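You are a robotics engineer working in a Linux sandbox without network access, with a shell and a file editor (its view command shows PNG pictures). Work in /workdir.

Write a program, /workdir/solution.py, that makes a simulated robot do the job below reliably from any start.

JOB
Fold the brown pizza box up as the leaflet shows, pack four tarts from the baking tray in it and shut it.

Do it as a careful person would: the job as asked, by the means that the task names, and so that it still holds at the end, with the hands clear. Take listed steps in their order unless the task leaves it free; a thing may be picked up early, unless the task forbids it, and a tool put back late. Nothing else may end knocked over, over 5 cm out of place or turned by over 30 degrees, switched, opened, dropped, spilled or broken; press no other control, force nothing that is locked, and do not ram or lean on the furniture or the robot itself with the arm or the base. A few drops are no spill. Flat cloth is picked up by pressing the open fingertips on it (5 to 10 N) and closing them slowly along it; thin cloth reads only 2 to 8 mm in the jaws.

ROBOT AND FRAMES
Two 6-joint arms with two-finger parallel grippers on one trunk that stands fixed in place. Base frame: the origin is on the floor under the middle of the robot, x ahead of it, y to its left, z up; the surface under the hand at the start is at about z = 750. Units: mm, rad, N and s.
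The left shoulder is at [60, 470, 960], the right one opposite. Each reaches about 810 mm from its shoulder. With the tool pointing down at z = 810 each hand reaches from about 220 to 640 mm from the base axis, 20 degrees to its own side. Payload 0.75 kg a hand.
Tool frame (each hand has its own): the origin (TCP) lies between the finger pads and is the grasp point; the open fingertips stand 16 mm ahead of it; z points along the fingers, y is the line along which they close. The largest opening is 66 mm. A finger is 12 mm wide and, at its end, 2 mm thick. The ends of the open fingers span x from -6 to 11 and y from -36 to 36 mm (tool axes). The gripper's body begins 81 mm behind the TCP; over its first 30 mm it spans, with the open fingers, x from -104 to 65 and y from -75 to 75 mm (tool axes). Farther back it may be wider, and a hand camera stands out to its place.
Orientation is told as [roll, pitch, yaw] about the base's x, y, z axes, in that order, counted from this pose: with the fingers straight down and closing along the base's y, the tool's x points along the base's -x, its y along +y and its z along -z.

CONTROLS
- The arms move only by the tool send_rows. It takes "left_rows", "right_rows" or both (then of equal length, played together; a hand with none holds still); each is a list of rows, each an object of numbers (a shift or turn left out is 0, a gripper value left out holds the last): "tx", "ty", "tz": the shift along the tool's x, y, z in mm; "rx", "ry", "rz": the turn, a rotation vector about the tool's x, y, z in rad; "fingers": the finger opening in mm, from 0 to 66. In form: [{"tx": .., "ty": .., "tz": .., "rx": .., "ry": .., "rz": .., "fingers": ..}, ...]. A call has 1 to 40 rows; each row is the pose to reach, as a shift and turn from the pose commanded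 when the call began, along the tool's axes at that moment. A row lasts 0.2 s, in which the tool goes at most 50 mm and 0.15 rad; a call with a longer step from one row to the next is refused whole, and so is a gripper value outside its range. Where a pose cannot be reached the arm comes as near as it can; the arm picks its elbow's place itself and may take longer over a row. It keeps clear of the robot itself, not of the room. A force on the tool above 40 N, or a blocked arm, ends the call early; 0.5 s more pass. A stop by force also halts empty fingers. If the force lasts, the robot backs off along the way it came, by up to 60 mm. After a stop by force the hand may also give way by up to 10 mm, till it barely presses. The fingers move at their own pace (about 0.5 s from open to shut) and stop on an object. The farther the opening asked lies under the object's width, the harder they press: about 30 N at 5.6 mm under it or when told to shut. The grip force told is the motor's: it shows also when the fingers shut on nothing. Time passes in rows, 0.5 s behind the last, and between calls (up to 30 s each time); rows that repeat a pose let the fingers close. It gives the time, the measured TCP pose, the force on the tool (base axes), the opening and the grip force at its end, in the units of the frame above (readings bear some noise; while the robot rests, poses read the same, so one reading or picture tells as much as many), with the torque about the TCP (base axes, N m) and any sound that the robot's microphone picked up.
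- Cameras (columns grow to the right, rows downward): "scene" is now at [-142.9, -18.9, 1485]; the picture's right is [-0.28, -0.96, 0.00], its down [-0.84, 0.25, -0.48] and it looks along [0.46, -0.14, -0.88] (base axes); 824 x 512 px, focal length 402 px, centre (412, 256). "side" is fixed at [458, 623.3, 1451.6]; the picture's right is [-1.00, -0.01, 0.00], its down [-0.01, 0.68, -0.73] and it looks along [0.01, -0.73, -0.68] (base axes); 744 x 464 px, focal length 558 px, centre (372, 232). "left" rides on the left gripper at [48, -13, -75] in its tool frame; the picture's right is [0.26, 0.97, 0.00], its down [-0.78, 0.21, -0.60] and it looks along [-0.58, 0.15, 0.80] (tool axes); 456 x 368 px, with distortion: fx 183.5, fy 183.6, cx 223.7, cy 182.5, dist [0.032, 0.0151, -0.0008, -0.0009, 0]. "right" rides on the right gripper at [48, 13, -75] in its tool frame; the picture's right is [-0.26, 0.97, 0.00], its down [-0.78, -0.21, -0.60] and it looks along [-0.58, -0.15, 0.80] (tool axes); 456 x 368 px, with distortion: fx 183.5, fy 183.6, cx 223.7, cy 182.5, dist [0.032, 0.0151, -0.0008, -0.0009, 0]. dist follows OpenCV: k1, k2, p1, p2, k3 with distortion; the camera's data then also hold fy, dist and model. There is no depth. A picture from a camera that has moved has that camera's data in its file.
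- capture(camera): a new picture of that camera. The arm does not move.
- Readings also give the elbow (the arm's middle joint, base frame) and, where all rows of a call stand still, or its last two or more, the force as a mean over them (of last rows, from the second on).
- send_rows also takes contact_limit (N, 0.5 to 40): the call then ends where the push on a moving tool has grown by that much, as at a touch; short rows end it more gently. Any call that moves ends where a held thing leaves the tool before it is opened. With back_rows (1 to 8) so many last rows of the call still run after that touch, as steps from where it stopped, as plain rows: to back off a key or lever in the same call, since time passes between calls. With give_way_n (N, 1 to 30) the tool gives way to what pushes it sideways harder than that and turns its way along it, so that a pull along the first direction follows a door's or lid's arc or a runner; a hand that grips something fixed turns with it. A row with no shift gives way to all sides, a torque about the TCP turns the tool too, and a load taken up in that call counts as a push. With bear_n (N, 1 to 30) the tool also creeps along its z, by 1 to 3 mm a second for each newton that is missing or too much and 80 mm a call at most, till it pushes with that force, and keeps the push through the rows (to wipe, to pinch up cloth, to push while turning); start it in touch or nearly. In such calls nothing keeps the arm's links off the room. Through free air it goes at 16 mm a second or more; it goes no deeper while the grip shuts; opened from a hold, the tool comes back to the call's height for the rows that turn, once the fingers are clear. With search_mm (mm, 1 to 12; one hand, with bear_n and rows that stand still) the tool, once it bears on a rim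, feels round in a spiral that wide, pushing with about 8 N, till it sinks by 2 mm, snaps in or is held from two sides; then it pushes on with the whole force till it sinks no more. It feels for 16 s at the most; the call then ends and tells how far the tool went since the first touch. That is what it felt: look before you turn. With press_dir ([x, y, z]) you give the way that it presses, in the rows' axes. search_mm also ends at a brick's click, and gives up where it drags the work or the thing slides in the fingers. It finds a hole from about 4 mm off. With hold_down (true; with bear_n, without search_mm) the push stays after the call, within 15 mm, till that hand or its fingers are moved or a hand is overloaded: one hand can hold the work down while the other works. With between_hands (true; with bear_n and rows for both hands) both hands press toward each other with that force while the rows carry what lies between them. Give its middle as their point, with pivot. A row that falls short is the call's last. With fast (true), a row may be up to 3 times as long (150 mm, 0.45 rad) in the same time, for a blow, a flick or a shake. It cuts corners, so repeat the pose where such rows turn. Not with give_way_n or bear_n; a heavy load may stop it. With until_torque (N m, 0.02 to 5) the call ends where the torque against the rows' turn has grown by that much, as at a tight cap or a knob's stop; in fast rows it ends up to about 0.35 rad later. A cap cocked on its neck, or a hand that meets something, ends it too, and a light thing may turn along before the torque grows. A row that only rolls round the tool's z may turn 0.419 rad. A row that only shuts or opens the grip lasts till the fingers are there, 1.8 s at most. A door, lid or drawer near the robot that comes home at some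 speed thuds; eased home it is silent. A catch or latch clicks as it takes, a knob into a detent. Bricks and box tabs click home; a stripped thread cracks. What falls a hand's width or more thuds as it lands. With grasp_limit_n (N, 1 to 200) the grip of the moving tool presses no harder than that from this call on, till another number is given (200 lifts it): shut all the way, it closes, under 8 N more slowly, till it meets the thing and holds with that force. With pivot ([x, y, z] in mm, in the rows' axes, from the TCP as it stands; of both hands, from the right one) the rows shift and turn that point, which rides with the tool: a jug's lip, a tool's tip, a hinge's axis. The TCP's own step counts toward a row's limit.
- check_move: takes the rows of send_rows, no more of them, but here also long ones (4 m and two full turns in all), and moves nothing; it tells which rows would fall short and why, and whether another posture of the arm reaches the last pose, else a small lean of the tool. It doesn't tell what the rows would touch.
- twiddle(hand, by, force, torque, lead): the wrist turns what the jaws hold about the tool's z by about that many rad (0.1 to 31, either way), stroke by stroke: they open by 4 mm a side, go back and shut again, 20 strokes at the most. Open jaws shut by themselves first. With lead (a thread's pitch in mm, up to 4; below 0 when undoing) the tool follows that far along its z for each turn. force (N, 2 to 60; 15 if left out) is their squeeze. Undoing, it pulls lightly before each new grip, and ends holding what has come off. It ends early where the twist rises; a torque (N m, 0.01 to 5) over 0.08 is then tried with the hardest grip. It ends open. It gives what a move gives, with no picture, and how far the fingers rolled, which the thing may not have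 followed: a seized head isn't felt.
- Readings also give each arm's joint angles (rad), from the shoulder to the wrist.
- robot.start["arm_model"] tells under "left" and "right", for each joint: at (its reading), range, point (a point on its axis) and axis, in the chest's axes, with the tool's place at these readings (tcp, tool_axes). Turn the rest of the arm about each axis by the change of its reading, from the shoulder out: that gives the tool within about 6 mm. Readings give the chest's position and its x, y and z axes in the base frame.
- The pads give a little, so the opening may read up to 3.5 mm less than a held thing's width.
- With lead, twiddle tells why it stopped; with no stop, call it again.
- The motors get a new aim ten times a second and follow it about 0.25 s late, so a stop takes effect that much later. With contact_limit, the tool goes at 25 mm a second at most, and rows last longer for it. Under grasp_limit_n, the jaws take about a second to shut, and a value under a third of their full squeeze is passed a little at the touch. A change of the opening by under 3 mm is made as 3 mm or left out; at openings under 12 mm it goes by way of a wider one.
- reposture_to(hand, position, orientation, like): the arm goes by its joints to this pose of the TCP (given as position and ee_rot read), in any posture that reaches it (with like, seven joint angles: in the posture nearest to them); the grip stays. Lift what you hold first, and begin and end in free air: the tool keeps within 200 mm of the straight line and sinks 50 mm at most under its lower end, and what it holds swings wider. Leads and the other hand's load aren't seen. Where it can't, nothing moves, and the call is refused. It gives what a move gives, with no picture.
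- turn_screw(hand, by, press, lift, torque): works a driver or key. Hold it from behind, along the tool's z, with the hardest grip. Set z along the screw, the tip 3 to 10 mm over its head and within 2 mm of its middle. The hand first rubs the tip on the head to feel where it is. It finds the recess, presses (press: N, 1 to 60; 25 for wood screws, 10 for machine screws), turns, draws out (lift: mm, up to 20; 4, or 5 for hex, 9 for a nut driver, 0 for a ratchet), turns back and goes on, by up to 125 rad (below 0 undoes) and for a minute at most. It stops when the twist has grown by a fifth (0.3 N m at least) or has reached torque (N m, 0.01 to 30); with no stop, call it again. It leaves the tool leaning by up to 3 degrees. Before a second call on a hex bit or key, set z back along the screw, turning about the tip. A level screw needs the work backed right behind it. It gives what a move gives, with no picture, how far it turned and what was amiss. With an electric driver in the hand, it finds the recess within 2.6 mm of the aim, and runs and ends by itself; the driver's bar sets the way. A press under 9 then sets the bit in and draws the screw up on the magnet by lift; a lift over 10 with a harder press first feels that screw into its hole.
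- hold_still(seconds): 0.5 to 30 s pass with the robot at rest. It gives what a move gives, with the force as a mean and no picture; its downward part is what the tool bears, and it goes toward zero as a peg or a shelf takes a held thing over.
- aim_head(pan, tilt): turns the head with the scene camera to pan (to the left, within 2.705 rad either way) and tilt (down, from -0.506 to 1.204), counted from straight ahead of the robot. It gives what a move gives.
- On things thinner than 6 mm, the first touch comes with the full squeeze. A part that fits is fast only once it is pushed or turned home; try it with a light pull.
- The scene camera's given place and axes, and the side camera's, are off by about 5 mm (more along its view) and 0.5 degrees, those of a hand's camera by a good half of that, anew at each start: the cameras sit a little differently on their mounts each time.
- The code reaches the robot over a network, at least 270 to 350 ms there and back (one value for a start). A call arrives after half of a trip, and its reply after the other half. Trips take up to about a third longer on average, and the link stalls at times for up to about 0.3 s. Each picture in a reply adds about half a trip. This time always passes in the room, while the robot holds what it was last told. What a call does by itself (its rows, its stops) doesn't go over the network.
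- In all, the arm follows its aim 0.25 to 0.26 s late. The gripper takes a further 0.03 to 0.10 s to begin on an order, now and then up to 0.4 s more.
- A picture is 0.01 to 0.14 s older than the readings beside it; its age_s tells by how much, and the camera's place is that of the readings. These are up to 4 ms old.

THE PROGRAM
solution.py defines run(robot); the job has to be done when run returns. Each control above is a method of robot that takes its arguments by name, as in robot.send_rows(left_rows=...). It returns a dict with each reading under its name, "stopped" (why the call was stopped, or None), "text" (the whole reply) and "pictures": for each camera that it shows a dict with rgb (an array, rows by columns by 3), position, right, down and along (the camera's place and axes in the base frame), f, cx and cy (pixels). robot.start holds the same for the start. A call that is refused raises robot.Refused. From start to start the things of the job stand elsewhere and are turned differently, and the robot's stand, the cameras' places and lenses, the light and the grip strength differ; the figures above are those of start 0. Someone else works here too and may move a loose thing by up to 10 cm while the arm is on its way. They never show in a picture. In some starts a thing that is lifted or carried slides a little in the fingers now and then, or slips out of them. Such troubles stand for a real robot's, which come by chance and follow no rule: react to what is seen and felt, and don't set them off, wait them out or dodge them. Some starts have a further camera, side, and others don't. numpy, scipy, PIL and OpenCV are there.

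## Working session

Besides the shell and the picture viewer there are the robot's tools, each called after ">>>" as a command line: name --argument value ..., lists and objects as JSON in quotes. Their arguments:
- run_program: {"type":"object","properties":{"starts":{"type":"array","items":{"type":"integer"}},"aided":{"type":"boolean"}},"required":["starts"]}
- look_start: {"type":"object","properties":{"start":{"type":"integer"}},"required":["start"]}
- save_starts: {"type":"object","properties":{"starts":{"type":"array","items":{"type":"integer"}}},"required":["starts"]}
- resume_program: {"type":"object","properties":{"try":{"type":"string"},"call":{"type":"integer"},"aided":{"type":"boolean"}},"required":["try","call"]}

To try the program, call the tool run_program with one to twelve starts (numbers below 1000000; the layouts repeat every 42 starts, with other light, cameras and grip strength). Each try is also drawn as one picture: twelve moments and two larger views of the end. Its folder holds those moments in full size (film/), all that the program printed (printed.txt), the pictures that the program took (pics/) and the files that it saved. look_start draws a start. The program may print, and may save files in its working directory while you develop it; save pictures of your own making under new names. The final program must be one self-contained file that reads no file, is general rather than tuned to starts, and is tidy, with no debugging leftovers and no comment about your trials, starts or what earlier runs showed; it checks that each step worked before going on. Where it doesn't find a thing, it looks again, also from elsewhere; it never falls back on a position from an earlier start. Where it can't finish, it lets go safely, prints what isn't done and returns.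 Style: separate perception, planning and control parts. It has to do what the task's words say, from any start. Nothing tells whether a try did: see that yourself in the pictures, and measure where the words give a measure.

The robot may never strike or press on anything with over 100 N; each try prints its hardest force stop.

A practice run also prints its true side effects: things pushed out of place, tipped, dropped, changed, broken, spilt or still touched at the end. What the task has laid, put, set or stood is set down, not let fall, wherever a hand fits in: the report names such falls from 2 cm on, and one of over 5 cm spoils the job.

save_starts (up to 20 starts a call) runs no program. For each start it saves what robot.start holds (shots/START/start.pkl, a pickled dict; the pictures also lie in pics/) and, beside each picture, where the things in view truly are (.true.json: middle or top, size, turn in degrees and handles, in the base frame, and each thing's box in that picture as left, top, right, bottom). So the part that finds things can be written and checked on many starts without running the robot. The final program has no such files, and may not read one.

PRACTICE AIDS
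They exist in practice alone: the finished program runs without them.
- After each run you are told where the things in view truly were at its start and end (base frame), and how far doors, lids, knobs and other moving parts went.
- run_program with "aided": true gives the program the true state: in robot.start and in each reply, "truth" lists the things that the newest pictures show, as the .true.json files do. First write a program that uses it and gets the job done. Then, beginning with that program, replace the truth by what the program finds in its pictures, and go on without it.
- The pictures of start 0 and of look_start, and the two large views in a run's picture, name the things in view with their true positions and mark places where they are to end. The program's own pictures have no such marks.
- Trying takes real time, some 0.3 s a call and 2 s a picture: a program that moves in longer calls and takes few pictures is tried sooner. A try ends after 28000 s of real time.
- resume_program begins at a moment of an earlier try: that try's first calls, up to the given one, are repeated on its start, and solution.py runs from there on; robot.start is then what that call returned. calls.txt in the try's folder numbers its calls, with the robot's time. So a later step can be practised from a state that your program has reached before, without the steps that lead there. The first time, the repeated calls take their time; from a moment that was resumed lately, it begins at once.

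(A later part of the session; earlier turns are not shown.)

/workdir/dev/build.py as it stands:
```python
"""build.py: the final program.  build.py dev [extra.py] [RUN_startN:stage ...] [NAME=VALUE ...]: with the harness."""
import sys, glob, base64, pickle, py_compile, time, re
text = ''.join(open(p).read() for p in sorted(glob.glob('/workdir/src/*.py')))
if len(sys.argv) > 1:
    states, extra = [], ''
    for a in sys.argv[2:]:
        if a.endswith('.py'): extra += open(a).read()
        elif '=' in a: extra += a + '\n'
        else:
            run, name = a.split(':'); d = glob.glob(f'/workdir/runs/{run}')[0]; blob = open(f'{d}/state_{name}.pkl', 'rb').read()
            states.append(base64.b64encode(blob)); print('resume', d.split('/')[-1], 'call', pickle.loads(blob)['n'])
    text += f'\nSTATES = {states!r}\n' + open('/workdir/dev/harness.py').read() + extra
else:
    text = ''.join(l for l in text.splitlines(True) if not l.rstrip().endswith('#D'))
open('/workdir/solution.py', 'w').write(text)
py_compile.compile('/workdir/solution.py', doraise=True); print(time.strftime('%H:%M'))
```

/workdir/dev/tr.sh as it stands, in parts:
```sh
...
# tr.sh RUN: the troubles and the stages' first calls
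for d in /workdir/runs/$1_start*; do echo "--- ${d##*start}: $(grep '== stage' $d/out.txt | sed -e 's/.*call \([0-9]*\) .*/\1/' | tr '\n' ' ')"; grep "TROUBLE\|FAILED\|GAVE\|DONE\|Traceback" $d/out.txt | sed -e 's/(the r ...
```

>>> run_program --starts '[423,532,524,534,618,614,615,616,617,619]' --aided true

```text
start 423: the program ran to its end; ended at 1646 s after 694 calls; force stops 1, the hardest at 40 N; side effects: none; picture: runs/097_start423/film.png
truly, at the start (base frame, mm): brown pizza box middle [511.0, -267.0, 751.0], turned 166.0 degrees; tart middle [624.0, 110.0, 764.0], turned -25.0 degrees; brown pizza box inside top [510.0, -269.0, 753.0], turned 166.0 degrees; tart middle [555.0, 158.0, 764.0], turned -125.0 degrees; tart middle [506.0, 90.0, 764.0], turned -75.0 degrees; tart middle [575.0, 41.0, 764.0], turned 25.0 degrees; brown pizza box right side middle [404.0, -240.0, 751.0], turned to 0.0 degrees (shut 90.0, open 0.0); brown pizza box right front ear middle [433.0, -126.0, 751.0], turned to -0.0 degrees (shut 90.0, open 0.0); brown pizza box right back ear middle [375.0, -352.0, 751.0], turned to 0.0 degrees (shut 90.0, open 0.0); brown pizza box front wall middle [540.0, -155.0, 751.0], turned to -0.0 degrees (shut 90.0, open 0.0); brown pizza box back wall middle [482.0, -380.0, 751.0], turned to -0.0 degrees (shut 90.0, open 0.0); brown pizza box wall top middle [546.0, -129.0, 751.0], turned to -0.0 degrees (shut 90.0, open 0.0); red towel middle [416.0, 440.0, 771.0], its own corners [[446.0, 491.0, 751.0], [460.0, 377.0, 751.0], [414.0, 402.0, 787.0], [389.0, 546.0, 751.0]], 27% lying open; brown pizza box inner wall middle [553.0, -103.0, 751.0], turned to 0.0 degrees (shut 90.0, open 0.0); brown pizza box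 right lid wing middle [356.0, -465.0, 751.0], turned to 0.0 degrees (shut 90.0, open 0.0); brown pizza box left side middle [618.0, -295.0, 751.0], turned to 0.0 degrees (shut 90.0, open 0.0)
truly, at the end (base frame, mm): brown pizza box middle [360.0, -193.0, 751.0], turned 176.0 degrees; tart middle [330.0, -213.0, 763.0], turned -106.0 degrees; brown pizza box inside top [360.0, -195.0, 753.0], turned 176.0 degrees; tart middle [385.0, -219.0, 763.0], turned 85.0 degrees; tart middle [395.0, -157.0, 763.0], turned -164.0 degrees; tart middle [334.0, -152.0, 763.0], turned -62.0 degrees; red towel middle [416.0, 440.0, 771.0], its own corners [[446.0, 491.0, 751.0], [460.0, 377.0, 751.0], [414.0, 402.0, 787.0], [389.0, 546.0, 751.0]], 27% lying open; brown pizza box right back ear middle [295.0, -277.0, 776.0], turned to 89.4 degrees (shut 90.0, open 0.0); brown pizza box back wall middle [354.0, -286.0, 776.0], turned to 87.5 degrees (shut 90.0, open 0.0); brown pizza box left back ear middle [414.0, -285.0, 776.0], turned to 89.4 degrees (shut 90.0, open 0.0)
truly, parts that move: brown pizza box right side turns from 90 (shut) to 0 (open) degrees: 0 at the start, 0 to 143 on the way, 89.8 at the end; brown pizza box right front ear turns from 90 (shut) to 0 (open) degrees: -0 at the start, -19 to 149.6 on the way, 89.6 at the end; brown pizza box right back ear turns from 90 (shut) to 0 (open) degrees: 0 at the start, -19 to 147.3 on the way, 89.4 at the end; brown pizza box front wall turns from 90 (shut) to 0 (open) degrees: -0 at the start, -0.2 to 90.6 on the way, 89.5 at the end; brown pizza box back wall turns from 90 (shut) to 0 (open) degrees: -0 at the start, -3.6 to 90.5 on the way, 87.5 at the end; brown pizza box wall top turns from 90 (shut) to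 0 (open) degrees: -0 at the start, -0.4 to 95.1 on the way, 91.7 at the end; brown pizza box inner wall turns from 90 (shut) to 0 (open) degrees: 0 at the start, -0.1 to 148 on the way, 88.8 at the end; brown pizza box right lid wing turns from 90 (shut) to 0 (open) degrees: 0 at the start, 0 to 149.1 on the way, 87.8 at the end

start 532: the program ran to its end; ended at 1759 s after 740 calls; force stops 1, the hardest at 40 N; side effects: none; picture: runs/097_start532/film.png
truly, at the start (base frame, mm): brown pizza box middle [346.0, -267.0, 751.0], turned -169.0 degrees; tart middle [450.0, 19.0, 764.0], turned 168.0 degrees; brown pizza box inside top [347.0, -268.0, 753.0], turned -169.0 degrees; tart middle [482.0, 97.0, 764.0], turned -142.0 degrees; tart middle [560.0, 65.0, 764.0], turned 118.0 degrees; tart middle [528.0, -13.0, 764.0], turned 68.0 degrees; brown pizza box left side middle [455.0, -245.0, 751.0], turned to 0.0 degrees (shut 90.0, open 0.0); brown pizza box left front ear middle [432.0, -130.0, 751.0], turned to -0.0 degrees (shut 90.0, open 0.0); brown pizza box front wall middle [324.0, -153.0, 751.0], turned to -0.0 degrees (shut 90.0, open 0.0); brown pizza box left back ear middle [477.0, -359.0, 751.0], turned to 0.0 degrees (shut 90.0, open 0.0); brown pizza box wall top middle [319.0, -126.0, 751.0], turned to -0.0 degrees (shut 90.0, open 0.0); brown pizza box back wall middle [369.0, -380.0, 751.0], turned to -0.0 degrees (shut 90.0, open 0.0); brown pizza box inner wall middle [314.0, -100.0, 751.0], turned to 0.0 degrees (shut 90.0, open 0.0); brown pizza box right side middle [238.0, -288.0, 751.0], turned to 0.0 degrees (shut 90.0, open 0.0); brown pizza box right front ear middle [216.0, -173.0, 751.0], turned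 to -0.0 degrees (shut 90.0, open 0.0); brown pizza box right back ear middle [260.0, -401.0, 751.0], turned to 0.0 degrees (shut 90.0, open 0.0)
truly, at the end (base frame, mm): brown pizza box middle [361.0, -208.0, 751.0], turned 178.0 degrees; tart middle [329.0, -234.0, 763.0], turned 145.0 degrees; brown pizza box inside top [361.0, -209.0, 753.0], turned 178.0 degrees; tart middle [388.0, -237.0, 763.0], turned 138.0 degrees; tart middle [395.0, -174.0, 763.0], turned -171.0 degrees; tart middle [333.0, -170.0, 763.0], turned 86.0 degrees; red towel middle [366.0, 390.0, 771.0], its own corners [[396.0, 441.0, 751.0], [410.0, 327.0, 751.0], [364.0, 352.0, 787.0], [339.0, 496.0, 751.0]], 27% lying open; brown pizza box right back ear middle [298.0, -294.0, 775.0], turned to 89.4 degrees (shut 90.0, open 0.0); brown pizza box back wall middle [357.0, -300.0, 776.0], turned to 87.5 degrees (shut 90.0, open 0.0); brown pizza box left back ear middle [417.0, -299.0, 776.0], turned to 89.4 degrees (shut 90.0, open 0.0); brown pizza box lid middle [361.0, -215.0, 796.0], turned to 94.7 degrees (shut 90.0, open 0.0)
truly, parts that move: brown pizza box left side turns from 90 (shut) to 0 (open) degrees: 0 at the start, 0 to 137.1 on the way, 89.6 at the end; brown pizza box left front ear turns from 90 (shut) to 0 (open) degrees: -0 at the start, -3.6 to 150.5 on the way, 89.6 at the end; brown pizza box front wall turns from 90 (shut) to 0 (open) degrees: -0 at the start, -0.2 to 91.6 on the way, 89.5 at the end; brown pizza box left back ear turns from 90 (shut) to 0 (open) degrees: 0 at the start, -3.8 to 150.6 on the way, 89.4 at the end; brown pizza box wall top turns from 90 (shut) to 0 (open) degrees: -0 at the start, -0.2 to 95.1 on the way, 91.8 at the end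; brown pizza box back wall turns from 90 (shut) to 0 (open) degrees: -0 at the start, -2.9 to 90.5 on the way, 87.5 at the end; brown pizza box inner wall turns from 90 (shut) to 0 (open) degrees: 0 at the start, 0 to 155.3 on the way, 88.7 at the end; brown pizza box right side turns from 90 (shut) to 0 (open) degrees: 0 at the start, 0 to 141.3 on the way, 90.2 at the end

start 524: the program ran to its end; ended at 1551 s after 654 calls; force stops 0; side effects: none; picture: runs/097_start524/film.png
truly, at the start (base frame, mm): brown pizza box middle [403.0, -201.0, 751.0], turned 153.0 degrees; tart middle [370.0, 91.0, 764.0], turned 28.0 degrees; brown pizza box inside top [402.0, -203.0, 753.0], turned 153.0 degrees; tart middle [331.0, 165.0, 764.0], turned 128.0 degrees; tart middle [445.0, 130.0, 764.0], turned 78.0 degrees; tart middle [406.0, 204.0, 764.0], turned 178.0 degrees; baking tray middle [388.0, 147.0, 754.0], turned 28.0 degrees; brown pizza box right side middle [304.0, -151.0, 751.0], turned to 0.0 degrees (shut 90.0, open 0.0); brown pizza box right front ear middle [358.0, -46.0, 751.0], turned to -0.0 degrees (shut 90.0, open 0.0); brown pizza box back wall middle [350.0, -304.0, 751.0], turned to -0.0 degrees (shut 90.0, open 0.0); brown pizza box inner wall middle [480.0, -50.0, 751.0], turned to 0.0 degrees (shut 90.0, open 0.0); brown pizza box right back ear middle [252.0, -253.0, 751.0], turned to 0.0 degrees (shut 90.0, open 0.0); brown pizza box front wall middle [456.0, -98.0, 751.0], turned to -0.0 degrees (shut 90.0, open 0.0); brown pizza box left side middle [502.0, -252.0, 751.0], turned to 0.0 degrees (shut 90.0, open 0.0); brown pizza box wall top middle [468.0, -74.0, 751.0], turned to -0.0 degrees (shut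 90.0, open 0.0); brown pizza box left back ear middle [449.0, -354.0, 751.0], turned to 0.0 degrees (shut 90.0, open 0.0)
truly, at the end (base frame, mm): brown pizza box middle [359.0, -194.0, 751.0], turned 177.0 degrees; tart middle [331.0, -215.0, 763.0], turned 9.0 degrees; brown pizza box inside top [359.0, -196.0, 753.0], turned 177.0 degrees; tart middle [384.0, -222.0, 763.0], turned -163.0 degrees; tart middle [395.0, -157.0, 763.0], turned 52.0 degrees; tart middle [331.0, -156.0, 763.0], turned 145.0 degrees; red towel middle [366.0, 440.0, 771.0], its own corners [[396.0, 491.0, 751.0], [410.0, 377.0, 751.0], [364.0, 402.0, 787.0], [339.0, 546.0, 751.0]], 27% lying open; baking tray middle [388.0, 147.0, 754.0], turned 28.0 degrees; brown pizza box right back ear middle [296.0, -280.0, 775.0], turned to 89.4 degrees (shut 90.0, open 0.0); brown pizza box back wall middle [355.0, -287.0, 776.0], turned to 87.5 degrees (shut 90.0, open 0.0); brown pizza box left back ear middle [414.0, -286.0, 776.0], turned to 89.4 degrees (shut 90.0, open 0.0)
truly, parts that move: brown pizza box right side turns from 90 (shut) to 0 (open) degrees: 0 at the start, 0 to 144.2 on the way, 90.3 at the end; brown pizza box right front ear turns from 90 (shut) to 0 (open) degrees: -0 at the start, -22.5 to 149.7 on the way, 89.6 at the end; brown pizza box back wall turns from 90 (shut) to 0 (open) degrees: -0 at the start, -3.2 to 90.5 on the way, 87.5 at the end; brown pizza box inner wall turns from 90 (shut) to 0 (open) degrees: 0 at the start, 0 to 154.9 on the way, 88.7 at the end; brown pizza box right back ear turns from 90 (shut) to 0 (open) degrees: 0 at the start, -22.5 to 149.4 on the way, 89.4 at the end; brown pizza box front wall turns from 90 (shut) to 0 (open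) degrees: -0 at the start, -0.3 to 90.6 on the way, 89.5 at the end; brown pizza box left side turns from 90 (shut) to 0 (open) degrees: 0 at the start, 0 to 137.8 on the way, 89.6 at the end; brown pizza box wall top turns from 90 (shut) to 0 (open) degrees: -0 at the start, -0 to 95.1 on the way, 91.7 at the end

start 534: the program ran to its end; ended at 1554 s after 636 calls; force stops 1, the hardest at 40 N; side effects: none; picture: runs/097_start534/film.png
truly, at the start (base frame, mm): brown pizza box middle [475.0, -316.0, 751.0], turned -175.0 degrees; tart middle [397.0, 14.0, 764.0], turned 122.0 degrees; brown pizza box inside top [475.0, -318.0, 753.0], turned -175.0 degrees; tart middle [475.0, 46.0, 764.0], turned 172.0 degrees; tart middle [507.0, -31.0, 764.0], turned 72.0 degrees; tart middle [429.0, -64.0, 764.0], turned 22.0 degrees; brown pizza box back wall middle [485.0, -431.0, 751.0], turned to -0.0 degrees (shut 90.0, open 0.0); brown pizza box right back ear middle [375.0, -440.0, 751.0], turned to 0.0 degrees (shut 90.0, open 0.0); brown pizza box right side middle [365.0, -325.0, 751.0], turned to 0.0 degrees (shut 90.0, open 0.0); brown pizza box lid middle [494.0, -541.0, 751.0], turned to 0.0 degrees (shut 90.0, open 0.0); brown pizza box right lid wing middle [394.0, -553.0, 751.0], turned to 0.0 degrees (shut 90.0, open 0.0); brown pizza box left back ear middle [595.0, -421.0, 751.0], turned to 0.0 degrees (shut 90.0, open 0.0); brown pizza box left side middle [585.0, -307.0, 751.0], turned to 0.0 degrees (shut 90.0, open 0.0); baking tray middle [452.0, -9.0, 754.0], turned 22.0 degrees; brown pizza box left lid wing middle [595.0, -536.0, 751.0], turned to 0.0 degrees (shut 90.0, open 0.0); brown pizza box front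 wall middle [465.0, -200.0, 751.0], turned to -0.0 degrees (shut 90.0, open 0.0)
truly, at the end (base frame, mm): brown pizza box middle [394.0, -221.0, 751.0], turned 175.0 degrees; tart middle [359.0, -243.0, 763.0], turned 15.0 degrees; brown pizza box inside top [394.0, -222.0, 753.0], turned 175.0 degrees; tart middle [427.0, -253.0, 763.0], turned -163.0 degrees; tart middle [424.0, -190.0, 763.0], turned 51.0 degrees; tart middle [365.0, -181.0, 763.0], turned 146.0 degrees; red towel middle [466.0, 340.0, 771.0], its own corners [[496.0, 391.0, 751.0], [510.0, 277.0, 751.0], [464.0, 302.0, 787.0], [439.0, 446.0, 751.0]], 27% lying open; brown pizza box right back ear middle [327.0, -303.0, 775.0], turned to 89.4 degrees (shut 90.0, open 0.0); brown pizza box back wall middle [386.0, -313.0, 776.0], turned to 87.5 degrees (shut 90.0, open 0.0); brown pizza box left back ear middle [446.0, -314.0, 776.0], turned to 89.4 degrees (shut 90.0, open 0.0); brown pizza box lid middle [394.0, -228.0, 796.0], turned to 94.6 degrees (shut 90.0, open 0.0)
truly, parts that move: brown pizza box back wall turns from 90 (shut) to 0 (open) degrees: -0 at the start, -1.3 to 90.5 on the way, 87.5 at the end; brown pizza box right back ear turns from 90 (shut) to 0 (open) degrees: 0 at the start, -25 to 148.2 on the way, 89.4 at the end; brown pizza box right side turns from 90 (shut) to 0 (open) degrees: 0 at the start, 0 to 145.1 on the way, 90 at the end; brown pizza box lid turns from 90 (shut) to 0 (open) degrees: 0 at the start, -1.5 to 94.6 on the way, 94.6 at the end; brown pizza box right lid wing turns from 90 (shut) to 0 (open) degrees: 0 at the start, 0 to 149.5 on the way, 87.8 at the end; brown pizza box left back ear turns from 90 (shut) to 0 (open) degrees: 0 at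 the start, -5.9 to 150.2 on the way, 89.4 at the end; brown pizza box left side turns from 90 (shut) to 0 (open) degrees: 0 at the start, 0 to 138.4 on the way, 89.6 at the end; brown pizza box left lid wing turns from 90 (shut) to 0 (open) degrees: 0 at the start, 0 to 149.9 on the way, 87.8 at the end

start 618: the program ran to its end; ended at 1814 s after 753 calls; force stops 2, the hardest at 40 N; side effects: none; picture: runs/097_start618/film.png
truly, at the start (base frame, mm): brown pizza box middle [475.0, -316.0, 751.0], turned -175.0 degrees; tart middle [397.0, 14.0, 764.0], turned 122.0 degrees; brown pizza box inside top [475.0, -318.0, 753.0], turned -175.0 degrees; tart middle [475.0, 46.0, 764.0], turned 172.0 degrees; tart middle [507.0, -32.0, 764.0], turned 72.0 degrees; tart middle [429.0, -64.0, 764.0], turned 22.0 degrees; brown pizza box right side middle [365.0, -325.0, 751.0], turned to 0.0 degrees (shut 90.0, open 0.0); baking tray middle [452.0, -9.0, 754.0], turned 22.0 degrees; brown pizza box right back ear middle [375.0, -440.0, 751.0], turned to 0.0 degrees (shut 90.0, open 0.0); brown pizza box back wall middle [485.0, -431.0, 751.0], turned to -0.0 degrees (shut 90.0, open 0.0); brown pizza box right front ear middle [355.0, -208.0, 751.0], turned to -0.0 degrees (shut 90.0, open 0.0); brown pizza box front wall middle [465.0, -201.0, 751.0], turned to -0.0 degrees (shut 90.0, open 0.0); brown pizza box wall top middle [463.0, -173.0, 751.0], turned to -0.0 degrees (shut 90.0, open 0.0); brown pizza box left side middle [585.0, -307.0, 751.0], turned to 0.0 degrees (shut 90.0, open 0.0); brown pizza box inner wall middle [461.0, -146.0, 751.0], turned to 0.0 degrees (shut 90.0, open 0.0); brown pizza box left back ear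 middle [595.0, -421.0, 751.0], turned to 0.0 degrees (shut 90.0, open 0.0)
truly, at the end (base frame, mm): brown pizza box middle [398.0, -204.0, 751.0], turned 175.0 degrees; tart middle [362.0, -231.0, 763.0], turned 11.0 degrees; brown pizza box inside top [398.0, -206.0, 753.0], turned 175.0 degrees; tart middle [428.0, -239.0, 763.0], turned -165.0 degrees; tart middle [432.0, -171.0, 763.0], turned 54.0 degrees; tart middle [371.0, -166.0, 763.0], turned 151.0 degrees; red towel middle [466.0, 340.0, 771.0], its own corners [[496.0, 390.0, 751.0], [510.0, 277.0, 751.0], [464.0, 302.0, 787.0], [439.0, 446.0, 751.0]], 27% lying open; brown pizza box right back ear middle [331.0, -287.0, 776.0], turned to 89.4 degrees (shut 90.0, open 0.0); brown pizza box back wall middle [390.0, -297.0, 776.0], turned to 87.5 degrees (shut 90.0, open 0.0); brown pizza box left back ear middle [450.0, -298.0, 776.0], turned to 89.4 degrees (shut 90.0, open 0.0)
truly, parts that move: brown pizza box right side turns from 90 (shut) to 0 (open) degrees: 0 at the start, 0 to 146.9 on the way, 89.7 at the end; brown pizza box right back ear turns from 90 (shut) to 0 (open) degrees: 0 at the start, -28.3 to 148.8 on the way, 89.4 at the end; brown pizza box back wall turns from 90 (shut) to 0 (open) degrees: -0 at the start, -1.3 to 90.5 on the way, 87.5 at the end; brown pizza box right front ear turns from 90 (shut) to 0 (open) degrees: -0 at the start, -28.4 to 149.2 on the way, 89.6 at the end; brown pizza box front wall turns from 90 (shut) to 0 (open) degrees: -0 at the start, -0.5 to 93.6 on the way, 89.4 at the end; brown pizza box wall top turns from 90 (shut) to 0 (open) degrees: -0 at the start, -0.1 to 95.1 on the way, 91.1 at the end; brown pizza box left side turns from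 90 (shut) to 0 (open) degrees: 0 at the start, 0 to 141.3 on the way, 89.6 at the end; brown pizza box inner wall turns from 90 (shut) to 0 (open) degrees: 0 at the start, -0.1 to 149.5 on the way, 88.5 at the end

start 614: the program ran to its end; ended at 1455 s after 598 calls; force stops 0; side effects: none; picture: runs/097_start614/film.png
truly, at the start (base frame, mm): brown pizza box middle [349.0, -212.0, 751.0], turned -175.0 degrees; tart middle [395.0, 207.0, 764.0], turned 159.0 degrees; brown pizza box inside top [349.0, -214.0, 753.0], turned -175.0 degrees; tart middle [364.0, 129.0, 764.0], turned -101.0 degrees; tart middle [316.0, 238.0, 764.0], turned -151.0 degrees; tart middle [286.0, 159.0, 764.0], turned -51.0 degrees; brown pizza box front wall middle [338.0, -97.0, 751.0], turned to -0.0 degrees (shut 90.0, open 0.0); brown pizza box wall top middle [335.0, -69.0, 751.0], turned to -0.0 degrees (shut 90.0, open 0.0); brown pizza box inner wall middle [333.0, -43.0, 751.0], turned to 0.0 degrees (shut 90.0, open 0.0); brown pizza box right front ear middle [228.0, -105.0, 751.0], turned to -0.0 degrees (shut 90.0, open 0.0); brown pizza box right side middle [239.0, -222.0, 751.0], turned to 0.0 degrees (shut 90.0, open 0.0); brown pizza box left front ear middle [448.0, -84.0, 751.0], turned to -0.0 degrees (shut 90.0, open 0.0); brown pizza box left side middle [459.0, -201.0, 751.0], turned to 0.0 degrees (shut 90.0, open 0.0); baking tray middle [340.0, 183.0, 754.0], turned 159.0 degrees; brown pizza box back wall middle [360.0, -327.0, 751.0], turned to -0.0 degrees (shut 90.0, open 0.0); brown pizza box right back ear middle [250.0, -337.0, 751.0], turned to 0.0 degrees (shut 90.0, open 0.0)
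truly, at the end (base frame, mm): brown pizza box middle [359.0, -192.0, 751.0], turned 176.0 degrees; tart middle [330.0, -214.0, 763.0], turned -69.0 degrees; brown pizza box inside top [359.0, -194.0, 753.0], turned 176.0 degrees; tart middle [384.0, -219.0, 763.0], turned -35.0 degrees; tart middle [394.0, -157.0, 763.0], turned 180.0 degrees; tart middle [331.0, -154.0, 763.0], turned 125.0 degrees; red towel middle [316.0, 490.0, 771.0], its own corners [[346.0, 541.0, 751.0], [360.0, 427.0, 751.0], [314.0, 452.0, 787.0], [289.0, 596.0, 751.0]], 27% lying open; baking tray middle [340.0, 183.0, 754.0], turned 159.0 degrees; brown pizza box right back ear middle [294.0, -277.0, 776.0], turned to 89.5 degrees (shut 90.0, open 0.0); brown pizza box back wall middle [353.0, -284.0, 776.0], turned to 88.6 degrees (shut 90.0, open 0.0); brown pizza box left back ear middle [413.0, -284.0, 776.0], turned to 89.5 degrees (shut 90.0, open 0.0); square bowl middle [730.0, 321.0, 922.0], turned -84.0 degrees
truly, parts that move: brown pizza box front wall turns from 90 (shut) to 0 (open) degrees: -0 at the start, -0.3 to 90.6 on the way, 89.4 at the end; brown pizza box wall top turns from 90 (shut) to 0 (open) degrees: -0 at the start, -0.1 to 95.1 on the way, 91.2 at the end; brown pizza box inner wall turns from 90 (shut) to 0 (open) degrees: 0 at the start, -0.1 to 154.9 on the way, 88.3 at the end; brown pizza box right front ear turns from 90 (shut) to 0 (open) degrees: -0 at the start, -18.1 to 151.3 on the way, 89.6 at the end; brown pizza box right side turns from 90 (shut) to 0 (open) degrees: 0 at the start, 0 to 142.6 on the way, 89.6 at the end; brown pizza box left front ear turns from 90 (shut) to 0 (open) degrees: -0 at the start, -4.8 to 151.1 on the way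, 89.6 at the end; brown pizza box left side turns from 90 (shut) to 0 (open) degrees: 0 at the start, 0 to 137.9 on the way, 89.5 at the end; brown pizza box back wall turns from 90 (shut) to 0 (open) degrees: -0 at the start, -2.7 to 90.5 on the way, 88.6 at the end

start 615: the program ran to its end; ended at 1674 s after 701 calls; force stops 1, the hardest at 40 N; side effects: none; picture: runs/097_start615/film.png
truly, at the start (base frame, mm): brown pizza box middle [396.0, -201.0, 751.0], turned 161.0 degrees; tart middle [385.0, 120.0, 764.0], turned -67.0 degrees; brown pizza box inside top [395.0, -203.0, 753.0], turned 161.0 degrees; tart middle [436.0, 187.0, 764.0], turned -167.0 degrees; tart middle [503.0, 136.0, 764.0], turned 143.0 degrees; tart middle [452.0, 69.0, 764.0], turned -117.0 degrees; baking tray middle [444.0, 128.0, 754.0], turned 143.0 degrees; brown pizza box right side middle [292.0, -165.0, 751.0], turned to 0.0 degrees (shut 90.0, open 0.0); brown pizza box right front ear middle [330.0, -54.0, 751.0], turned to -0.0 degrees (shut 90.0, open 0.0); brown pizza box right back ear middle [254.0, -274.0, 751.0], turned to 0.0 degrees (shut 90.0, open 0.0); brown pizza box inner wall middle [452.0, -41.0, 751.0], turned to 0.0 degrees (shut 90.0, open 0.0); brown pizza box wall top middle [443.0, -66.0, 751.0], turned to -0.0 degrees (shut 90.0, open 0.0); brown pizza box back wall middle [358.0, -311.0, 751.0], turned to -0.0 degrees (shut 90.0, open 0.0); brown pizza box front wall middle [434.0, -92.0, 751.0], turned to -0.0 degrees (shut 90.0, open 0.0); brown pizza box left side middle [501.0, -238.0, 751.0], turned to 0.0 degrees (shut 90.0, open 0.0); brown pizza box right lid wing middle [225.0, -385.0, 751.0], turned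 to 0.0 degrees (shut 90.0, open 0.0)
truly, at the end (base frame, mm): brown pizza box middle [360.0, -193.0, 751.0], turned 179.0 degrees; tart middle [331.0, -217.0, 763.0], turned -138.0 degrees; brown pizza box inside top [360.0, -195.0, 753.0], turned 179.0 degrees; tart middle [387.0, -219.0, 763.0], turned -2.0 degrees; tart middle [395.0, -155.0, 763.0], turned 114.0 degrees; tart middle [333.0, -153.0, 763.0], turned 164.0 degrees; red towel middle [366.0, 440.0, 771.0], its own corners [[396.0, 491.0, 751.0], [410.0, 377.0, 751.0], [364.0, 402.0, 787.0], [339.0, 546.0, 751.0]], 27% lying open; baking tray middle [444.0, 128.0, 754.0], turned 143.0 degrees; brown pizza box right back ear middle [299.0, -281.0, 776.0], turned to 89.4 degrees (shut 90.0, open 0.0); brown pizza box back wall middle [359.0, -286.0, 776.0], turned to 87.7 degrees (shut 90.0, open 0.0); brown pizza box left back ear middle [419.0, -282.0, 776.0], turned to 89.4 degrees (shut 90.0, open 0.0)
truly, parts that move: brown pizza box right side turns from 90 (shut) to 0 (open) degrees: 0 at the start, 0 to 144.4 on the way, 89.6 at the end; brown pizza box right front ear turns from 90 (shut) to 0 (open) degrees: -0 at the start, -23.1 to 148.3 on the way, 89.6 at the end; brown pizza box right back ear turns from 90 (shut) to 0 (open) degrees: 0 at the start, -23.1 to 149.5 on the way, 89.4 at the end; brown pizza box inner wall turns from 90 (shut) to 0 (open) degrees: 0 at the start, 0 to 150.5 on the way, 88.5 at the end; brown pizza box wall top turns from 90 (shut) to 0 (open) degrees: -0 at the start, -0 to 95.1 on the way, 92 at the end; brown pizza box back wall turns from 90 (shut) to 0 (open) degrees: -0 at the start, -2.8 to 90.6 on the way, 87.7 at the end; brown pizza box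 front wall turns from 90 (shut) to 0 (open) degrees: -0 at the start, -0.2 to 90.6 on the way, 89.5 at the end; brown pizza box left side turns from 90 (shut) to 0 (open) degrees: 0 at the start, 0 to 137.1 on the way, 89.6 at the end

start 616: the program ran to its end; ended at 1558 s after 686 calls; force stops 0; side effects: none; picture: runs/097_start616/film.png
truly, at the start (base frame, mm): brown pizza box middle [346.0, -267.0, 751.0], turned -169.0 degrees; tart middle [450.0, 19.0, 764.0], turned 168.0 degrees; brown pizza box inside top [347.0, -268.0, 753.0], turned -169.0 degrees; tart middle [482.0, 97.0, 764.0], turned -142.0 degrees; tart middle [560.0, 65.0, 764.0], turned 118.0 degrees; tart middle [528.0, -13.0, 764.0], turned 68.0 degrees; brown pizza box front wall middle [324.0, -153.0, 751.0], turned to -0.0 degrees (shut 90.0, open 0.0); brown pizza box wall top middle [319.0, -126.0, 751.0], turned to -0.0 degrees (shut 90.0, open 0.0); brown pizza box inner wall middle [314.0, -100.0, 751.0], turned to 0.0 degrees (shut 90.0, open 0.0); baking tray middle [505.0, 42.0, 754.0], turned 68.0 degrees; brown pizza box right front ear middle [215.0, -173.0, 751.0], turned to -0.0 degrees (shut 90.0, open 0.0); brown pizza box left front ear middle [432.0, -130.0, 751.0], turned to -0.0 degrees (shut 90.0, open 0.0); brown pizza box right side middle [238.0, -288.0, 751.0], turned to 0.0 degrees (shut 90.0, open 0.0); brown pizza box left side middle [455.0, -246.0, 751.0], turned to 0.0 degrees (shut 90.0, open 0.0); red towel middle [366.0, 390.0, 771.0], its own corners [[396.0, 441.0, 751.0], [410.0, 327.0, 751.0], [364.0, 352.0, 787.0], [339.0, 496.0, 751.0]], 27% lying open; brown pizza box back wall middle [369.0, -380.0, 751.0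], turned to -0.0 degrees (shut 90.0, open 0.0)
truly, at the end (base frame, mm): brown pizza box middle [368.0, -220.0, 751.0], turned 180.0 degrees; tart middle [339.0, -245.0, 763.0], turned 144.0 degrees; brown pizza box inside top [368.0, -222.0, 753.0], turned 180.0 degrees; tart middle [396.0, -245.0, 763.0], turned 137.0 degrees; tart middle [400.0, -182.0, 763.0], turned -170.0 degrees; tart middle [339.0, -180.0, 763.0], turned 85.0 degrees; red towel middle [366.0, 390.0, 771.0], its own corners [[396.0, 441.0, 751.0], [410.0, 327.0, 751.0], [364.0, 352.0, 787.0], [339.0, 496.0, 751.0]], 27% lying open; brown pizza box right back ear middle [308.0, -308.0, 776.0], turned to 89.4 degrees (shut 90.0, open 0.0); brown pizza box back wall middle [368.0, -313.0, 776.0], turned to 87.5 degrees (shut 90.0, open 0.0); brown pizza box left back ear middle [428.0, -309.0, 776.0], turned to 89.4 degrees (shut 90.0, open 0.0); brown pizza box lid middle [368.0, -227.0, 796.0], turned to 94.7 degrees (shut 90.0, open 0.0); brown pizza box right lid wing middle [286.0, -224.0, 777.0], turned to 87.8 degrees (shut 90.0, open 0.0)
truly, parts that move: brown pizza box front wall turns from 90 (shut) to 0 (open) degrees: -0 at the start, -0.4 to 90.6 on the way, 89.4 at the end; brown pizza box wall top turns from 90 (shut) to 0 (open) degrees: -0 at the start, -0.2 to 95.1 on the way, 91.3 at the end; brown pizza box inner wall turns from 90 (shut) to 0 (open) degrees: 0 at the start, -0.2 to 152.8 on the way, 88.8 at the end; brown pizza box right front ear turns from 90 (shut) to 0 (open) degrees: -0 at the start, -27.9 to 147.7 on the way, 89.6 at the end; brown pizza box left front ear turns from 90 (shut) to 0 (open) degrees: -0 at the start, -6.7 to 150.4 on the way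, 89.6 at the end; brown pizza box right side turns from 90 (shut) to 0 (open) degrees: 0 at the start, 0 to 146.4 on the way, 89.6 at the end; brown pizza box left side turns from 90 (shut) to 0 (open) degrees: 0 at the start, 0 to 139.2 on the way, 89.6 at the end; brown pizza box back wall turns from 90 (shut) to 0 (open) degrees: -0 at the start, -0.7 to 90.5 on the way, 87.5 at the end

start 617: the program ran to its end; ended at 1752 s after 740 calls; force stops 0; side effects: none; picture: runs/097_start617/film.png
truly, at the start (base frame, mm): brown pizza box middle [449.0, -225.0, 751.0], turned 175.0 degrees; tart middle [372.0, 142.0, 764.0], turned -151.0 degrees; brown pizza box inside top [449.0, -226.0, 753.0], turned 175.0 degrees; tart middle [420.0, 34.0, 764.0], turned -101.0 degrees; tart middle [450.0, 112.0, 764.0], turned 159.0 degrees; tart middle [342.0, 64.0, 764.0], turned -51.0 degrees; baking tray middle [396.0, 88.0, 754.0], turned 159.0 degrees; brown pizza box inner wall middle [463.0, -55.0, 751.0], turned to 0.0 degrees (shut 90.0, open 0.0); red towel middle [366.0, 390.0, 771.0], its own corners [[396.0, 441.0, 751.0], [410.0, 327.0, 751.0], [364.0, 352.0, 787.0], [339.0, 496.0, 751.0]], 27% lying open; brown pizza box right front ear middle [349.0, -99.0, 751.0], turned to -0.0 degrees (shut 90.0, open 0.0); brown pizza box wall top middle [461.0, -82.0, 751.0], turned to -0.0 degrees (shut 90.0, open 0.0); brown pizza box right side middle [339.0, -216.0, 751.0], turned to 0.0 degrees (shut 90.0, open 0.0); brown pizza box front wall middle [459.0, -109.0, 751.0], turned to -0.0 degrees (shut 90.0, open 0.0); brown pizza box right back ear middle [330.0, -331.0, 751.0], turned to 0.0 degrees (shut 90.0, open 0.0); brown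 pizza box left front ear middle [569.0, -117.0, 751.0], turned to -0.0 degrees (shut 90.0, open 0.0); brown pizza box back wall middle [440.0, -340.0, 751.0], turned to -0.0 degrees (shut 90.0, open 0.0)
truly, at the end (base frame, mm): brown pizza box middle [351.0, -199.0, 751.0], turned 177.0 degrees; tart middle [314.0, -225.0, 763.0], turned -71.0 degrees; brown pizza box inside top [351.0, -200.0, 753.0], turned 177.0 degrees; tart middle [382.0, -232.0, 763.0], turned -23.0 degrees; tart middle [382.0, -166.0, 763.0], turned 175.0 degrees; tart middle [319.0, -163.0, 763.0], turned 121.0 degrees; red towel middle [366.0, 390.0, 771.0], its own corners [[396.0, 441.0, 751.0], [410.0, 327.0, 751.0], [364.0, 352.0, 787.0], [339.0, 496.0, 751.0]], 27% lying open; brown pizza box right back ear middle [288.0, -284.0, 776.0], turned to 89.4 degrees (shut 90.0, open 0.0); brown pizza box back wall middle [347.0, -291.0, 776.0], turned to 87.7 degrees (shut 90.0, open 0.0); brown pizza box left back ear middle [407.0, -290.0, 776.0], turned to 89.4 degrees (shut 90.0, open 0.0); baking tray middle [395.0, 86.0, 754.0], turned 159.0 degrees
truly, parts that move: brown pizza box inner wall turns from 90 (shut) to 0 (open) degrees: 0 at the start, 0 to 154.8 on the way, 88.7 at the end; brown pizza box right front ear turns from 90 (shut) to 0 (open) degrees: -0 at the start, -22.9 to 148.7 on the way, 89.6 at the end; brown pizza box wall top turns from 90 (shut) to 0 (open) degrees: -0 at the start, -0.1 to 95.1 on the way, 91.8 at the end; brown pizza box right side turns from 90 (shut) to 0 (open) degrees: 0 at the start, 0 to 144.3 on the way, 89.7 at the end; brown pizza box front wall turns from 90 (shut) to 0 (open) degrees: -0 at the start, -0.3 to 90.6 on the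 way, 89.5 at the end; brown pizza box right back ear turns from 90 (shut) to 0 (open) degrees: 0 at the start, -22.9 to 147.8 on the way, 89.4 at the end; brown pizza box left front ear turns from 90 (shut) to 0 (open) degrees: -0 at the start, -3.1 to 149.9 on the way, 89.6 at the end; brown pizza box back wall turns from 90 (shut) to 0 (open) degrees: -0 at the start, -2.6 to 90.5 on the way, 87.7 at the end

start 619: the program ran to its end; ended at 1475 s after 612 calls; force stops 0; side effects: none; picture: runs/097_start619/film.png
truly, at the start (base frame, mm): brown pizza box middle [406.0, -250.0, 751.0], turned 160.0 degrees; tart middle [334.0, 27.0, 764.0], turned -77.0 degrees; brown pizza box inside top [405.0, -251.0, 753.0], turned 160.0 degrees; tart middle [247.0, 107.0, 764.0], turned -127.0 degrees; tart middle [250.0, 23.0, 764.0], turned -27.0 degrees; tart middle [331.0, 111.0, 764.0], turned -177.0 degrees; brown pizza box right front ear middle [341.0, -102.0, 751.0], turned to -0.0 degrees (shut 90.0, open 0.0); brown pizza box right side middle [301.0, -212.0, 751.0], turned to 0.0 degrees (shut 90.0, open 0.0); brown pizza box front wall middle [445.0, -141.0, 751.0], turned to -0.0 degrees (shut 90.0, open 0.0); baking tray middle [290.0, 67.0, 754.0], turned -177.0 degrees; brown pizza box wall top middle [454.0, -115.0, 751.0], turned to -0.0 degrees (shut 90.0, open 0.0); brown pizza box inner wall middle [463.0, -90.0, 751.0], turned to 0.0 degrees (shut 90.0, open 0.0); brown pizza box right back ear middle [263.0, -321.0, 751.0], turned to 0.0 degrees (shut 90.0, open 0.0); brown pizza box back wall middle [366.0, -359.0, 751.0], turned to -0.0 degrees (shut 90.0, open 0.0); brown pizza box left front ear middle [549.0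, -177.0, 751.0], turned to -0.0 degrees (shut 90.0, open 0.0); brown pizza box left side middle [510.0, -287.0, 751.0], turned to 0.0 degrees (shut 90.0, open 0.0)
truly, at the end (base frame, mm): brown pizza box middle [349.0, -203.0, 751.0], turned 176.0 degrees; tart middle [318.0, -227.0, 763.0], turned -54.0 degrees; brown pizza box inside top [349.0, -204.0, 753.0], turned 176.0 degrees; tart middle [377.0, -232.0, 763.0], turned -6.0 degrees; tart middle [383.0, -171.0, 763.0], turned -157.0 degrees; tart middle [321.0, -164.0, 763.0], turned 142.0 degrees; red towel middle [316.0, 390.0, 771.0], its own corners [[346.0, 441.0, 751.0], [360.0, 327.0, 751.0], [314.0, 352.0, 787.0], [289.0, 496.0, 751.0]], 27% lying open; brown pizza box right back ear middle [284.0, -287.0, 776.0], turned to 89.4 degrees (shut 90.0, open 0.0); brown pizza box back wall middle [344.0, -295.0, 776.0], turned to 87.5 degrees (shut 90.0, open 0.0); brown pizza box left back ear middle [403.0, -295.0, 776.0], turned to 89.4 degrees (shut 90.0, open 0.0); baking tray middle [290.0, 67.0, 754.0], turned -177.0 degrees; square bowl middle [730.0, 334.0, 922.0], turned -85.0 degrees
truly, parts that move: brown pizza box right front ear turns from 90 (shut) to 0 (open) degrees: -0 at the start, -25.1 to 148.7 on the way, 89.6 at the end; brown pizza box right side turns from 90 (shut) to 0 (open) degrees: 0 at the start, 0 to 145.2 on the way, 89.6 at the end; brown pizza box front wall turns from 90 (shut) to 0 (open) degrees: -0 at the start, -0.3 to 90.6 on the way, 89.4 at the end; brown pizza box wall top turns from 90 (shut) to 0 (open) degrees: -0 at the start, -0.1 to 95.1 on the way, 91.8 at the end; brown pizza box inner wall turns from 90 (shut) to 0 (open) degrees: 0 at the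 start, -0.1 to 155.5 on the way, 87.6 at the end; brown pizza box right back ear turns from 90 (shut) to 0 (open) degrees: 0 at the start, -25 to 148.7 on the way, 89.4 at the end; brown pizza box back wall turns from 90 (shut) to 0 (open) degrees: -0 at the start, -0.8 to 90.5 on the way, 87.5 at the end; brown pizza box left front ear turns from 90 (shut) to 0 (open) degrees: -0 at the start, -6.2 to 145.7 on the way, 89.6 at the end
```

```bash
cd /workdir; for d in runs/097_*; do echo == $(basename $d); grep "LID\| home \|deeper\|GAVE\|TROUBLE\|STOP" $d/out.txt | sed 's/the right arm was stopped.*command[a-z]*//; s/: the force on the tool passed its limit//' | cut -c1-160; tail -2 $d/out.txt; done
```

```text
== 097_start423
   STOP 49 stopped in row 12 (right hand) [0.3, -0.8, 0.0]
50 TROUBLE  pinch:1601 < crease:1632 < fold_sides:2042
   STOP 99 stopped in row 1 (right hand): the held thing left the tool; the comma [-0.3, -0.1, 3.9]
   STOP 304 stopped in row 12 (right hand): the held thing left the tool; the comm [1.2, 0.3, 3.5]
   STOP 411 stopped in row 4 (left hand): the held thing left the tool; the comman [0.5, 1.1, 0.5]
   STOP 415 stopped in row 5 (left hand): the held thing left the tool; the comman [0.9, 1.0, 2.0]
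   STOP 417 stopped in row 1 (left hand): the held thing left the tool; the comman [-0.8, -0.5, 0.3]
678 home tip [-21 -58 42] err [-1 -0 0] F [-0 -2 2] w66 g0
679 home tip [-24 -58 38] err [-4 0 -3] F [-1 -2 3] w66 g0
680 deeper tip [-24 -59 37] err [-4 -0 -2] F [-2 -2 6] w66 g0
681 deeper tip [-24 -59 38] err [-4 0 -1] F [-3 -2 8] w66 g0
  LID after [87.5, 94.7, 83.4, -1, -1]
== DONE call 689 t1646
real 1018 s
== 097_start524
   STOP 86 stopped in row 1 (right hand): the held thing left the tool; the comma [-0.3, -0.7, 6.8]
   STOP 209 stopped in row 12 (right hand): the held thing left the tool; the comm [-0.8, -0.3, 5.7]
   STOP 256 stopped in row 30 (right hand): the held thing left the tool; the comm [0.3, 0.8, 3.7]
   STOP 346 stopped in row 6 (left hand): the held thing left the tool; the comman [0.6, 0.5, 1.3]
   STOP 356 stopped in row 5 (left hand): the held thing left the tool; the comman [1.3, 1.1, -0.2]
   STOP 589 stopped in row 3 (right hand): the held thing left the tool; the comma [-0.4, 0.2, -0.2]
590 TROUBLE  pose is now the measured one pick:1889 < pack:1933 < pack_tarts:2114
642 home tip [-22 -63 41] err [-2 -6 -1] F [-1 -3 2] w66 g0
643 home tip [-24 -64 37] err [-4 -5 -3] F [-1 -2 3] w66 g0
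644 deeper tip [-23 -64 37] err [-3 -5 -2] F [-3 -2 10] w66 g0
  LID after [87.5, 94.6, 83.6, -1, -1]
== DONE call 652 t1551
real 922 s
== 097_start532
   STOP 98 stopped in row 25 (right hand): the held thing left the tool; the comm [-2.9, -2.4, 0.9]
   STOP 116 stopped in row 31 (right hand): the held thing left the tool; the comm [-4.1, -2.0, 2.4]
   STOP 135 stopped in row 31 (right hand): the held thing left the tool; the comm [-5.3, -2.0, 3.8]
   STOP 162 stopped in row 12 (right hand) [1.0, 1.4, 0.3]
163 TROUBLE  prise:1583 < crease:1629 < fold_sides:2044
   STOP 467 stopped in row 1 (left hand): the held thing left the tool; the comman [0.0, -1.2, 6.4]
730 home tip [-24 -59 40] err [-4 -2 -2] F [-1 -1 1] w66 g0
731 home tip [-24 -60 37] err [-4 -2 -3] F [-0 -0 3] w66 g0
732 deeper tip [-24 -61 36] err [-4 -2 -3] F [-2 -2 8] w66 g1
  LID after [87.5, 94.7, 83.4, -1, -1]
== DONE call 740 t1759
real 977 s
== 097_start534
   STOP 95 stopped in row 12 (right hand) [-2.6, -1.2, 4.1]
96 TROUBLE  prise:1583 < crease:1629 < fold_sides:2044
   STOP 151 stopped in row 1 (right hand): the held thing left the tool; the comma [1.2, 0.3, 5.5]
   STOP 380 stopped in row 7 (left hand): the held thing left the tool; the comman [1.2, 0.6, 0.1]
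623 home tip [-23 -59 41] err [-3 -1 -1] F [-0 -2 1] w66 g0
624 home tip [-24 -59 39] err [-4 -0 -1] F [-2 -1 3] w66 g0
625 deeper tip [-24 -59 38] err [-4 -0 -1] F [-3 -2 10] w66 g0
  LID after [87.5, -1, 83.4, -1, -1]
== DONE call 635 t1553
real 942 s
== 097_start614
   STOP 54 stopped in row 24 (right hand): the held thing left the tool; the comm [-3.4, -2.2, 2.4]
   STOP 109 stopped in row 12 (right hand): the held thing left the tool; the comm [-0.9, 0.0, 4.4]
   STOP 203 stopped in row 12 (right hand): the held thing left the tool; the comm [0.3, 0.2, 5.8]
589 home tip [-24 -58 40] err [-4 -0 -2] F [-2 -2 1] w66 g0
590 home tip [-24 -57 38] err [-4 1 -2] F [-1 -2 9] w66 g0
  LID after [88.6, 93.6, 85.9, -1, -1]
== DONE call 598 t1454
real 906 s
== 097_start615
   STOP 136 stopped in row 11 (right hand) [-2.1, -1.9, 0.2]
137 TROUBLE  prise:1583 < crease:1629 < fold_sides:2044
   STOP 271 stopped in row 1 (right hand): the held thing left the tool; the comma [-0.2, 0.5, 5.5]
   STOP 395 stopped in row 2 (left hand): the held thing left the tool; the comman [0.7, -0.3, 5.7]
   STOP 404 stopped in row 7 (left hand): the held thing left the tool; the comman [1.9, 1.0, 2.6]
   STOP 406 stopped in row 1 (left hand): the held thing left the tool; the comman [-0.7, -0.8, 0.0]
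564 TROUBLE a tart is not where it was seen pick:1874 < hand_over:1921 < pack_tarts:2113
686 home tip [-23 -60 44] err [-3 -2 2] F [-1 -3 3] w66 g0
687 home tip [-26 -60 38] err [-6 -2 -2] F [-0 -0 3] w66 g1
688 deeper tip [-26 -61 38] err [-6 -2 -1] F [-1 -1 3] w66 g1
689 deeper tip [-26 -61 39] err [-6 -2 1] F [-4 -4 10] w66 g0
  LID after [87.7, 94.4, 83.8, -1, -1]
== DONE call 697 t1674
real 1018 s
== 097_start616
   STOP 349 stopped in row 5 (left hand): the held thing left the tool; the comman [1.7, 2.7, 3.2]
   STOP 414 stopped in row 1 (left hand): the held thing left the tool; the comman [-0.3, 1.6, 1.1]
673 home tip [-22 -59 43] err [-2 -1 0] F [-1 -2 2] w66 g0
674 home tip [-22 -60 40] err [-2 -2 0] F [1 -1 3] w66 g0
675 deeper tip [-24 -60 38] err [-4 -2 -1] F [-1 -2 4] w66 g0
676 deeper tip [-23 -60 38] err [-3 -1 0] F [-2 -3 9] w66 g0
  LID after [87.5, 94.7, 83.9, -1, -1]
== DONE call 684 t1558
real 964 s
== 097_start617
   STOP 178 stopped in row 1 (right hand): the held thing left the tool; the comma [0.4, 0.0, 0.9]
   STOP 195 stopped in row 31 (right hand): the held thing left the tool; the comm [1.0, 0.1, 2.3]
   STOP 375 stopped in row 1 (right hand): the held thing left the tool; the comma [-0.2, -0.3, 1.6]
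   STOP 471 stopped in row 7 (left hand): the held thing left the tool; the comman [-0.4, 1.2, 1.7]
   STOP 484 stopped in row 5 (left hand): the held thing left the tool; the comman [0.1, 0.0, -0.8]
727 home tip [-20 -60 42] err [-0 -2 -0] F [-2 -1 3] w66 g0
728 home tip [-23 -60 39] err [-3 -2 -1] F [1 -0 3] w66 g0
729 deeper tip [-24 -61 37] err [-4 -3 -2] F [-2 -2 5] w66 g0
730 deeper tip [-23 -60 38] err [-3 -1 0] F [-3 -4 10] w66 g0
  LID after [87.7, 94.5, 83.6, -1, -1]
== DONE call 738 t1752
real 1068 s
== 097_start618
   STOP 94 stopped in row 31 (right hand): the held thing left the tool; the comm [-4.8, -1.7, 5.2]
   STOP 115 stopped in row 1 (right hand): the held thing left the tool; the comma [1.4, -0.4, 6.8]
   STOP 271 stopped in row 1 (right hand): the held thing left the tool; the comma [-0.2, -1.7, 4.3]
   STOP 289 stopped in row 1 (right hand): the held thing left the tool; the comma [-0.2, 0.1, 2.0]
   STOP 382 stopped in row 2 (right hand)  [-4.9, 8.0, 0.2]
383 TROUBLE the left arm was stopped in row 2 (right hand) at 40 N (the readings are from after the stop); the commanded p turn_over:1689 < roll:2068 < roll_fro
   STOP 420 stopped in row 2 (right hand)  [-5.0, 7.3, 0.6]
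421 TROUBLE the left arm was stopped in row 2 (right hand) at 40 N (the readings are from after the stop); the commanded p turn_over:1689 < roll:2068 < roll_fro
   STOP 460 stopped in row 4 (left hand): the held thing left the tool; the comman [1.0, 1.1, 0.2]
   STOP 466 stopped in row 1 (left hand): the held thing left the tool; the comman [0.1, 0.9, 0.6]
   STOP 473 stopped in row 5 (left hand): the arm was blocked; the commanded pose  [-2.2, 3.9, 1.3]
474 TROUBLE the left arm was stopped in row 5 (left hand): the arm was blocked; the commanded pose is now the measured one squeeze_wall:1716 < roll:2069 < roll_
744 home tip [-22 -61 40] err [-2 -3 -2] F [-0 -2 2] w66 g0
745 home tip [-22 -61 39] err [-2 -3 -2] F [-2 -4 9] w66 g0
  LID after [87.5, 94.7, 84.4, -1, -1]
== DONE call 753 t1814
real 1053 s
== 097_start619
   STOP 73 stopped in row 1 (right hand): the held thing left the tool; the comma [-0.1, -0.9, 5.5]
   STOP 363 stopped in row 5 (left hand): the held thing left the tool; the comman [0.4, 1.7, 0.7]
   STOP 366 stopped in row 2 (left hand): the held thing left the tool; the comman [-0.8, -0.2, -1.3]
596 home tip [-22 -59 43] err [-2 -1 1] F [-2 -2 2] w66 g0
597 home tip [-23 -59 38] err [-3 -1 -2] F [1 0 3] w66 g0
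598 deeper tip [-23 -60 38] err [-3 -2 -1] F [-2 -2 8] w66 g0
  LID after [87.5, -1, 84.6, -1, -1]
== DONE call 608 t1474
real 910 s
```

```bash
cd /workdir; python3 dev/build.py; python3 -m py_compile solution.py && echo compiled; diff /tmp/solution_093.py solution.py; cp solution.py /tmp/solution_098.py; grep -c "#D\|truth\|open(" solution.py
```

```text
14:27
compiled
1964c1964
<     """The right hand presses the lid home and leaves it; the left one sees whether it stays."""
---
>     """The right hand presses the lid till it feels it come home, and leaves it; the left one sees whether it stays."""
1969a1970,1972
>     for angle in (92, 94, 96):
>         if arm.load()[0] < 7:
>             arm.work(lid_press(flipped, angle, 9))
2095c2098
< TRIES = 8
---
> TRIES = 12
0
```

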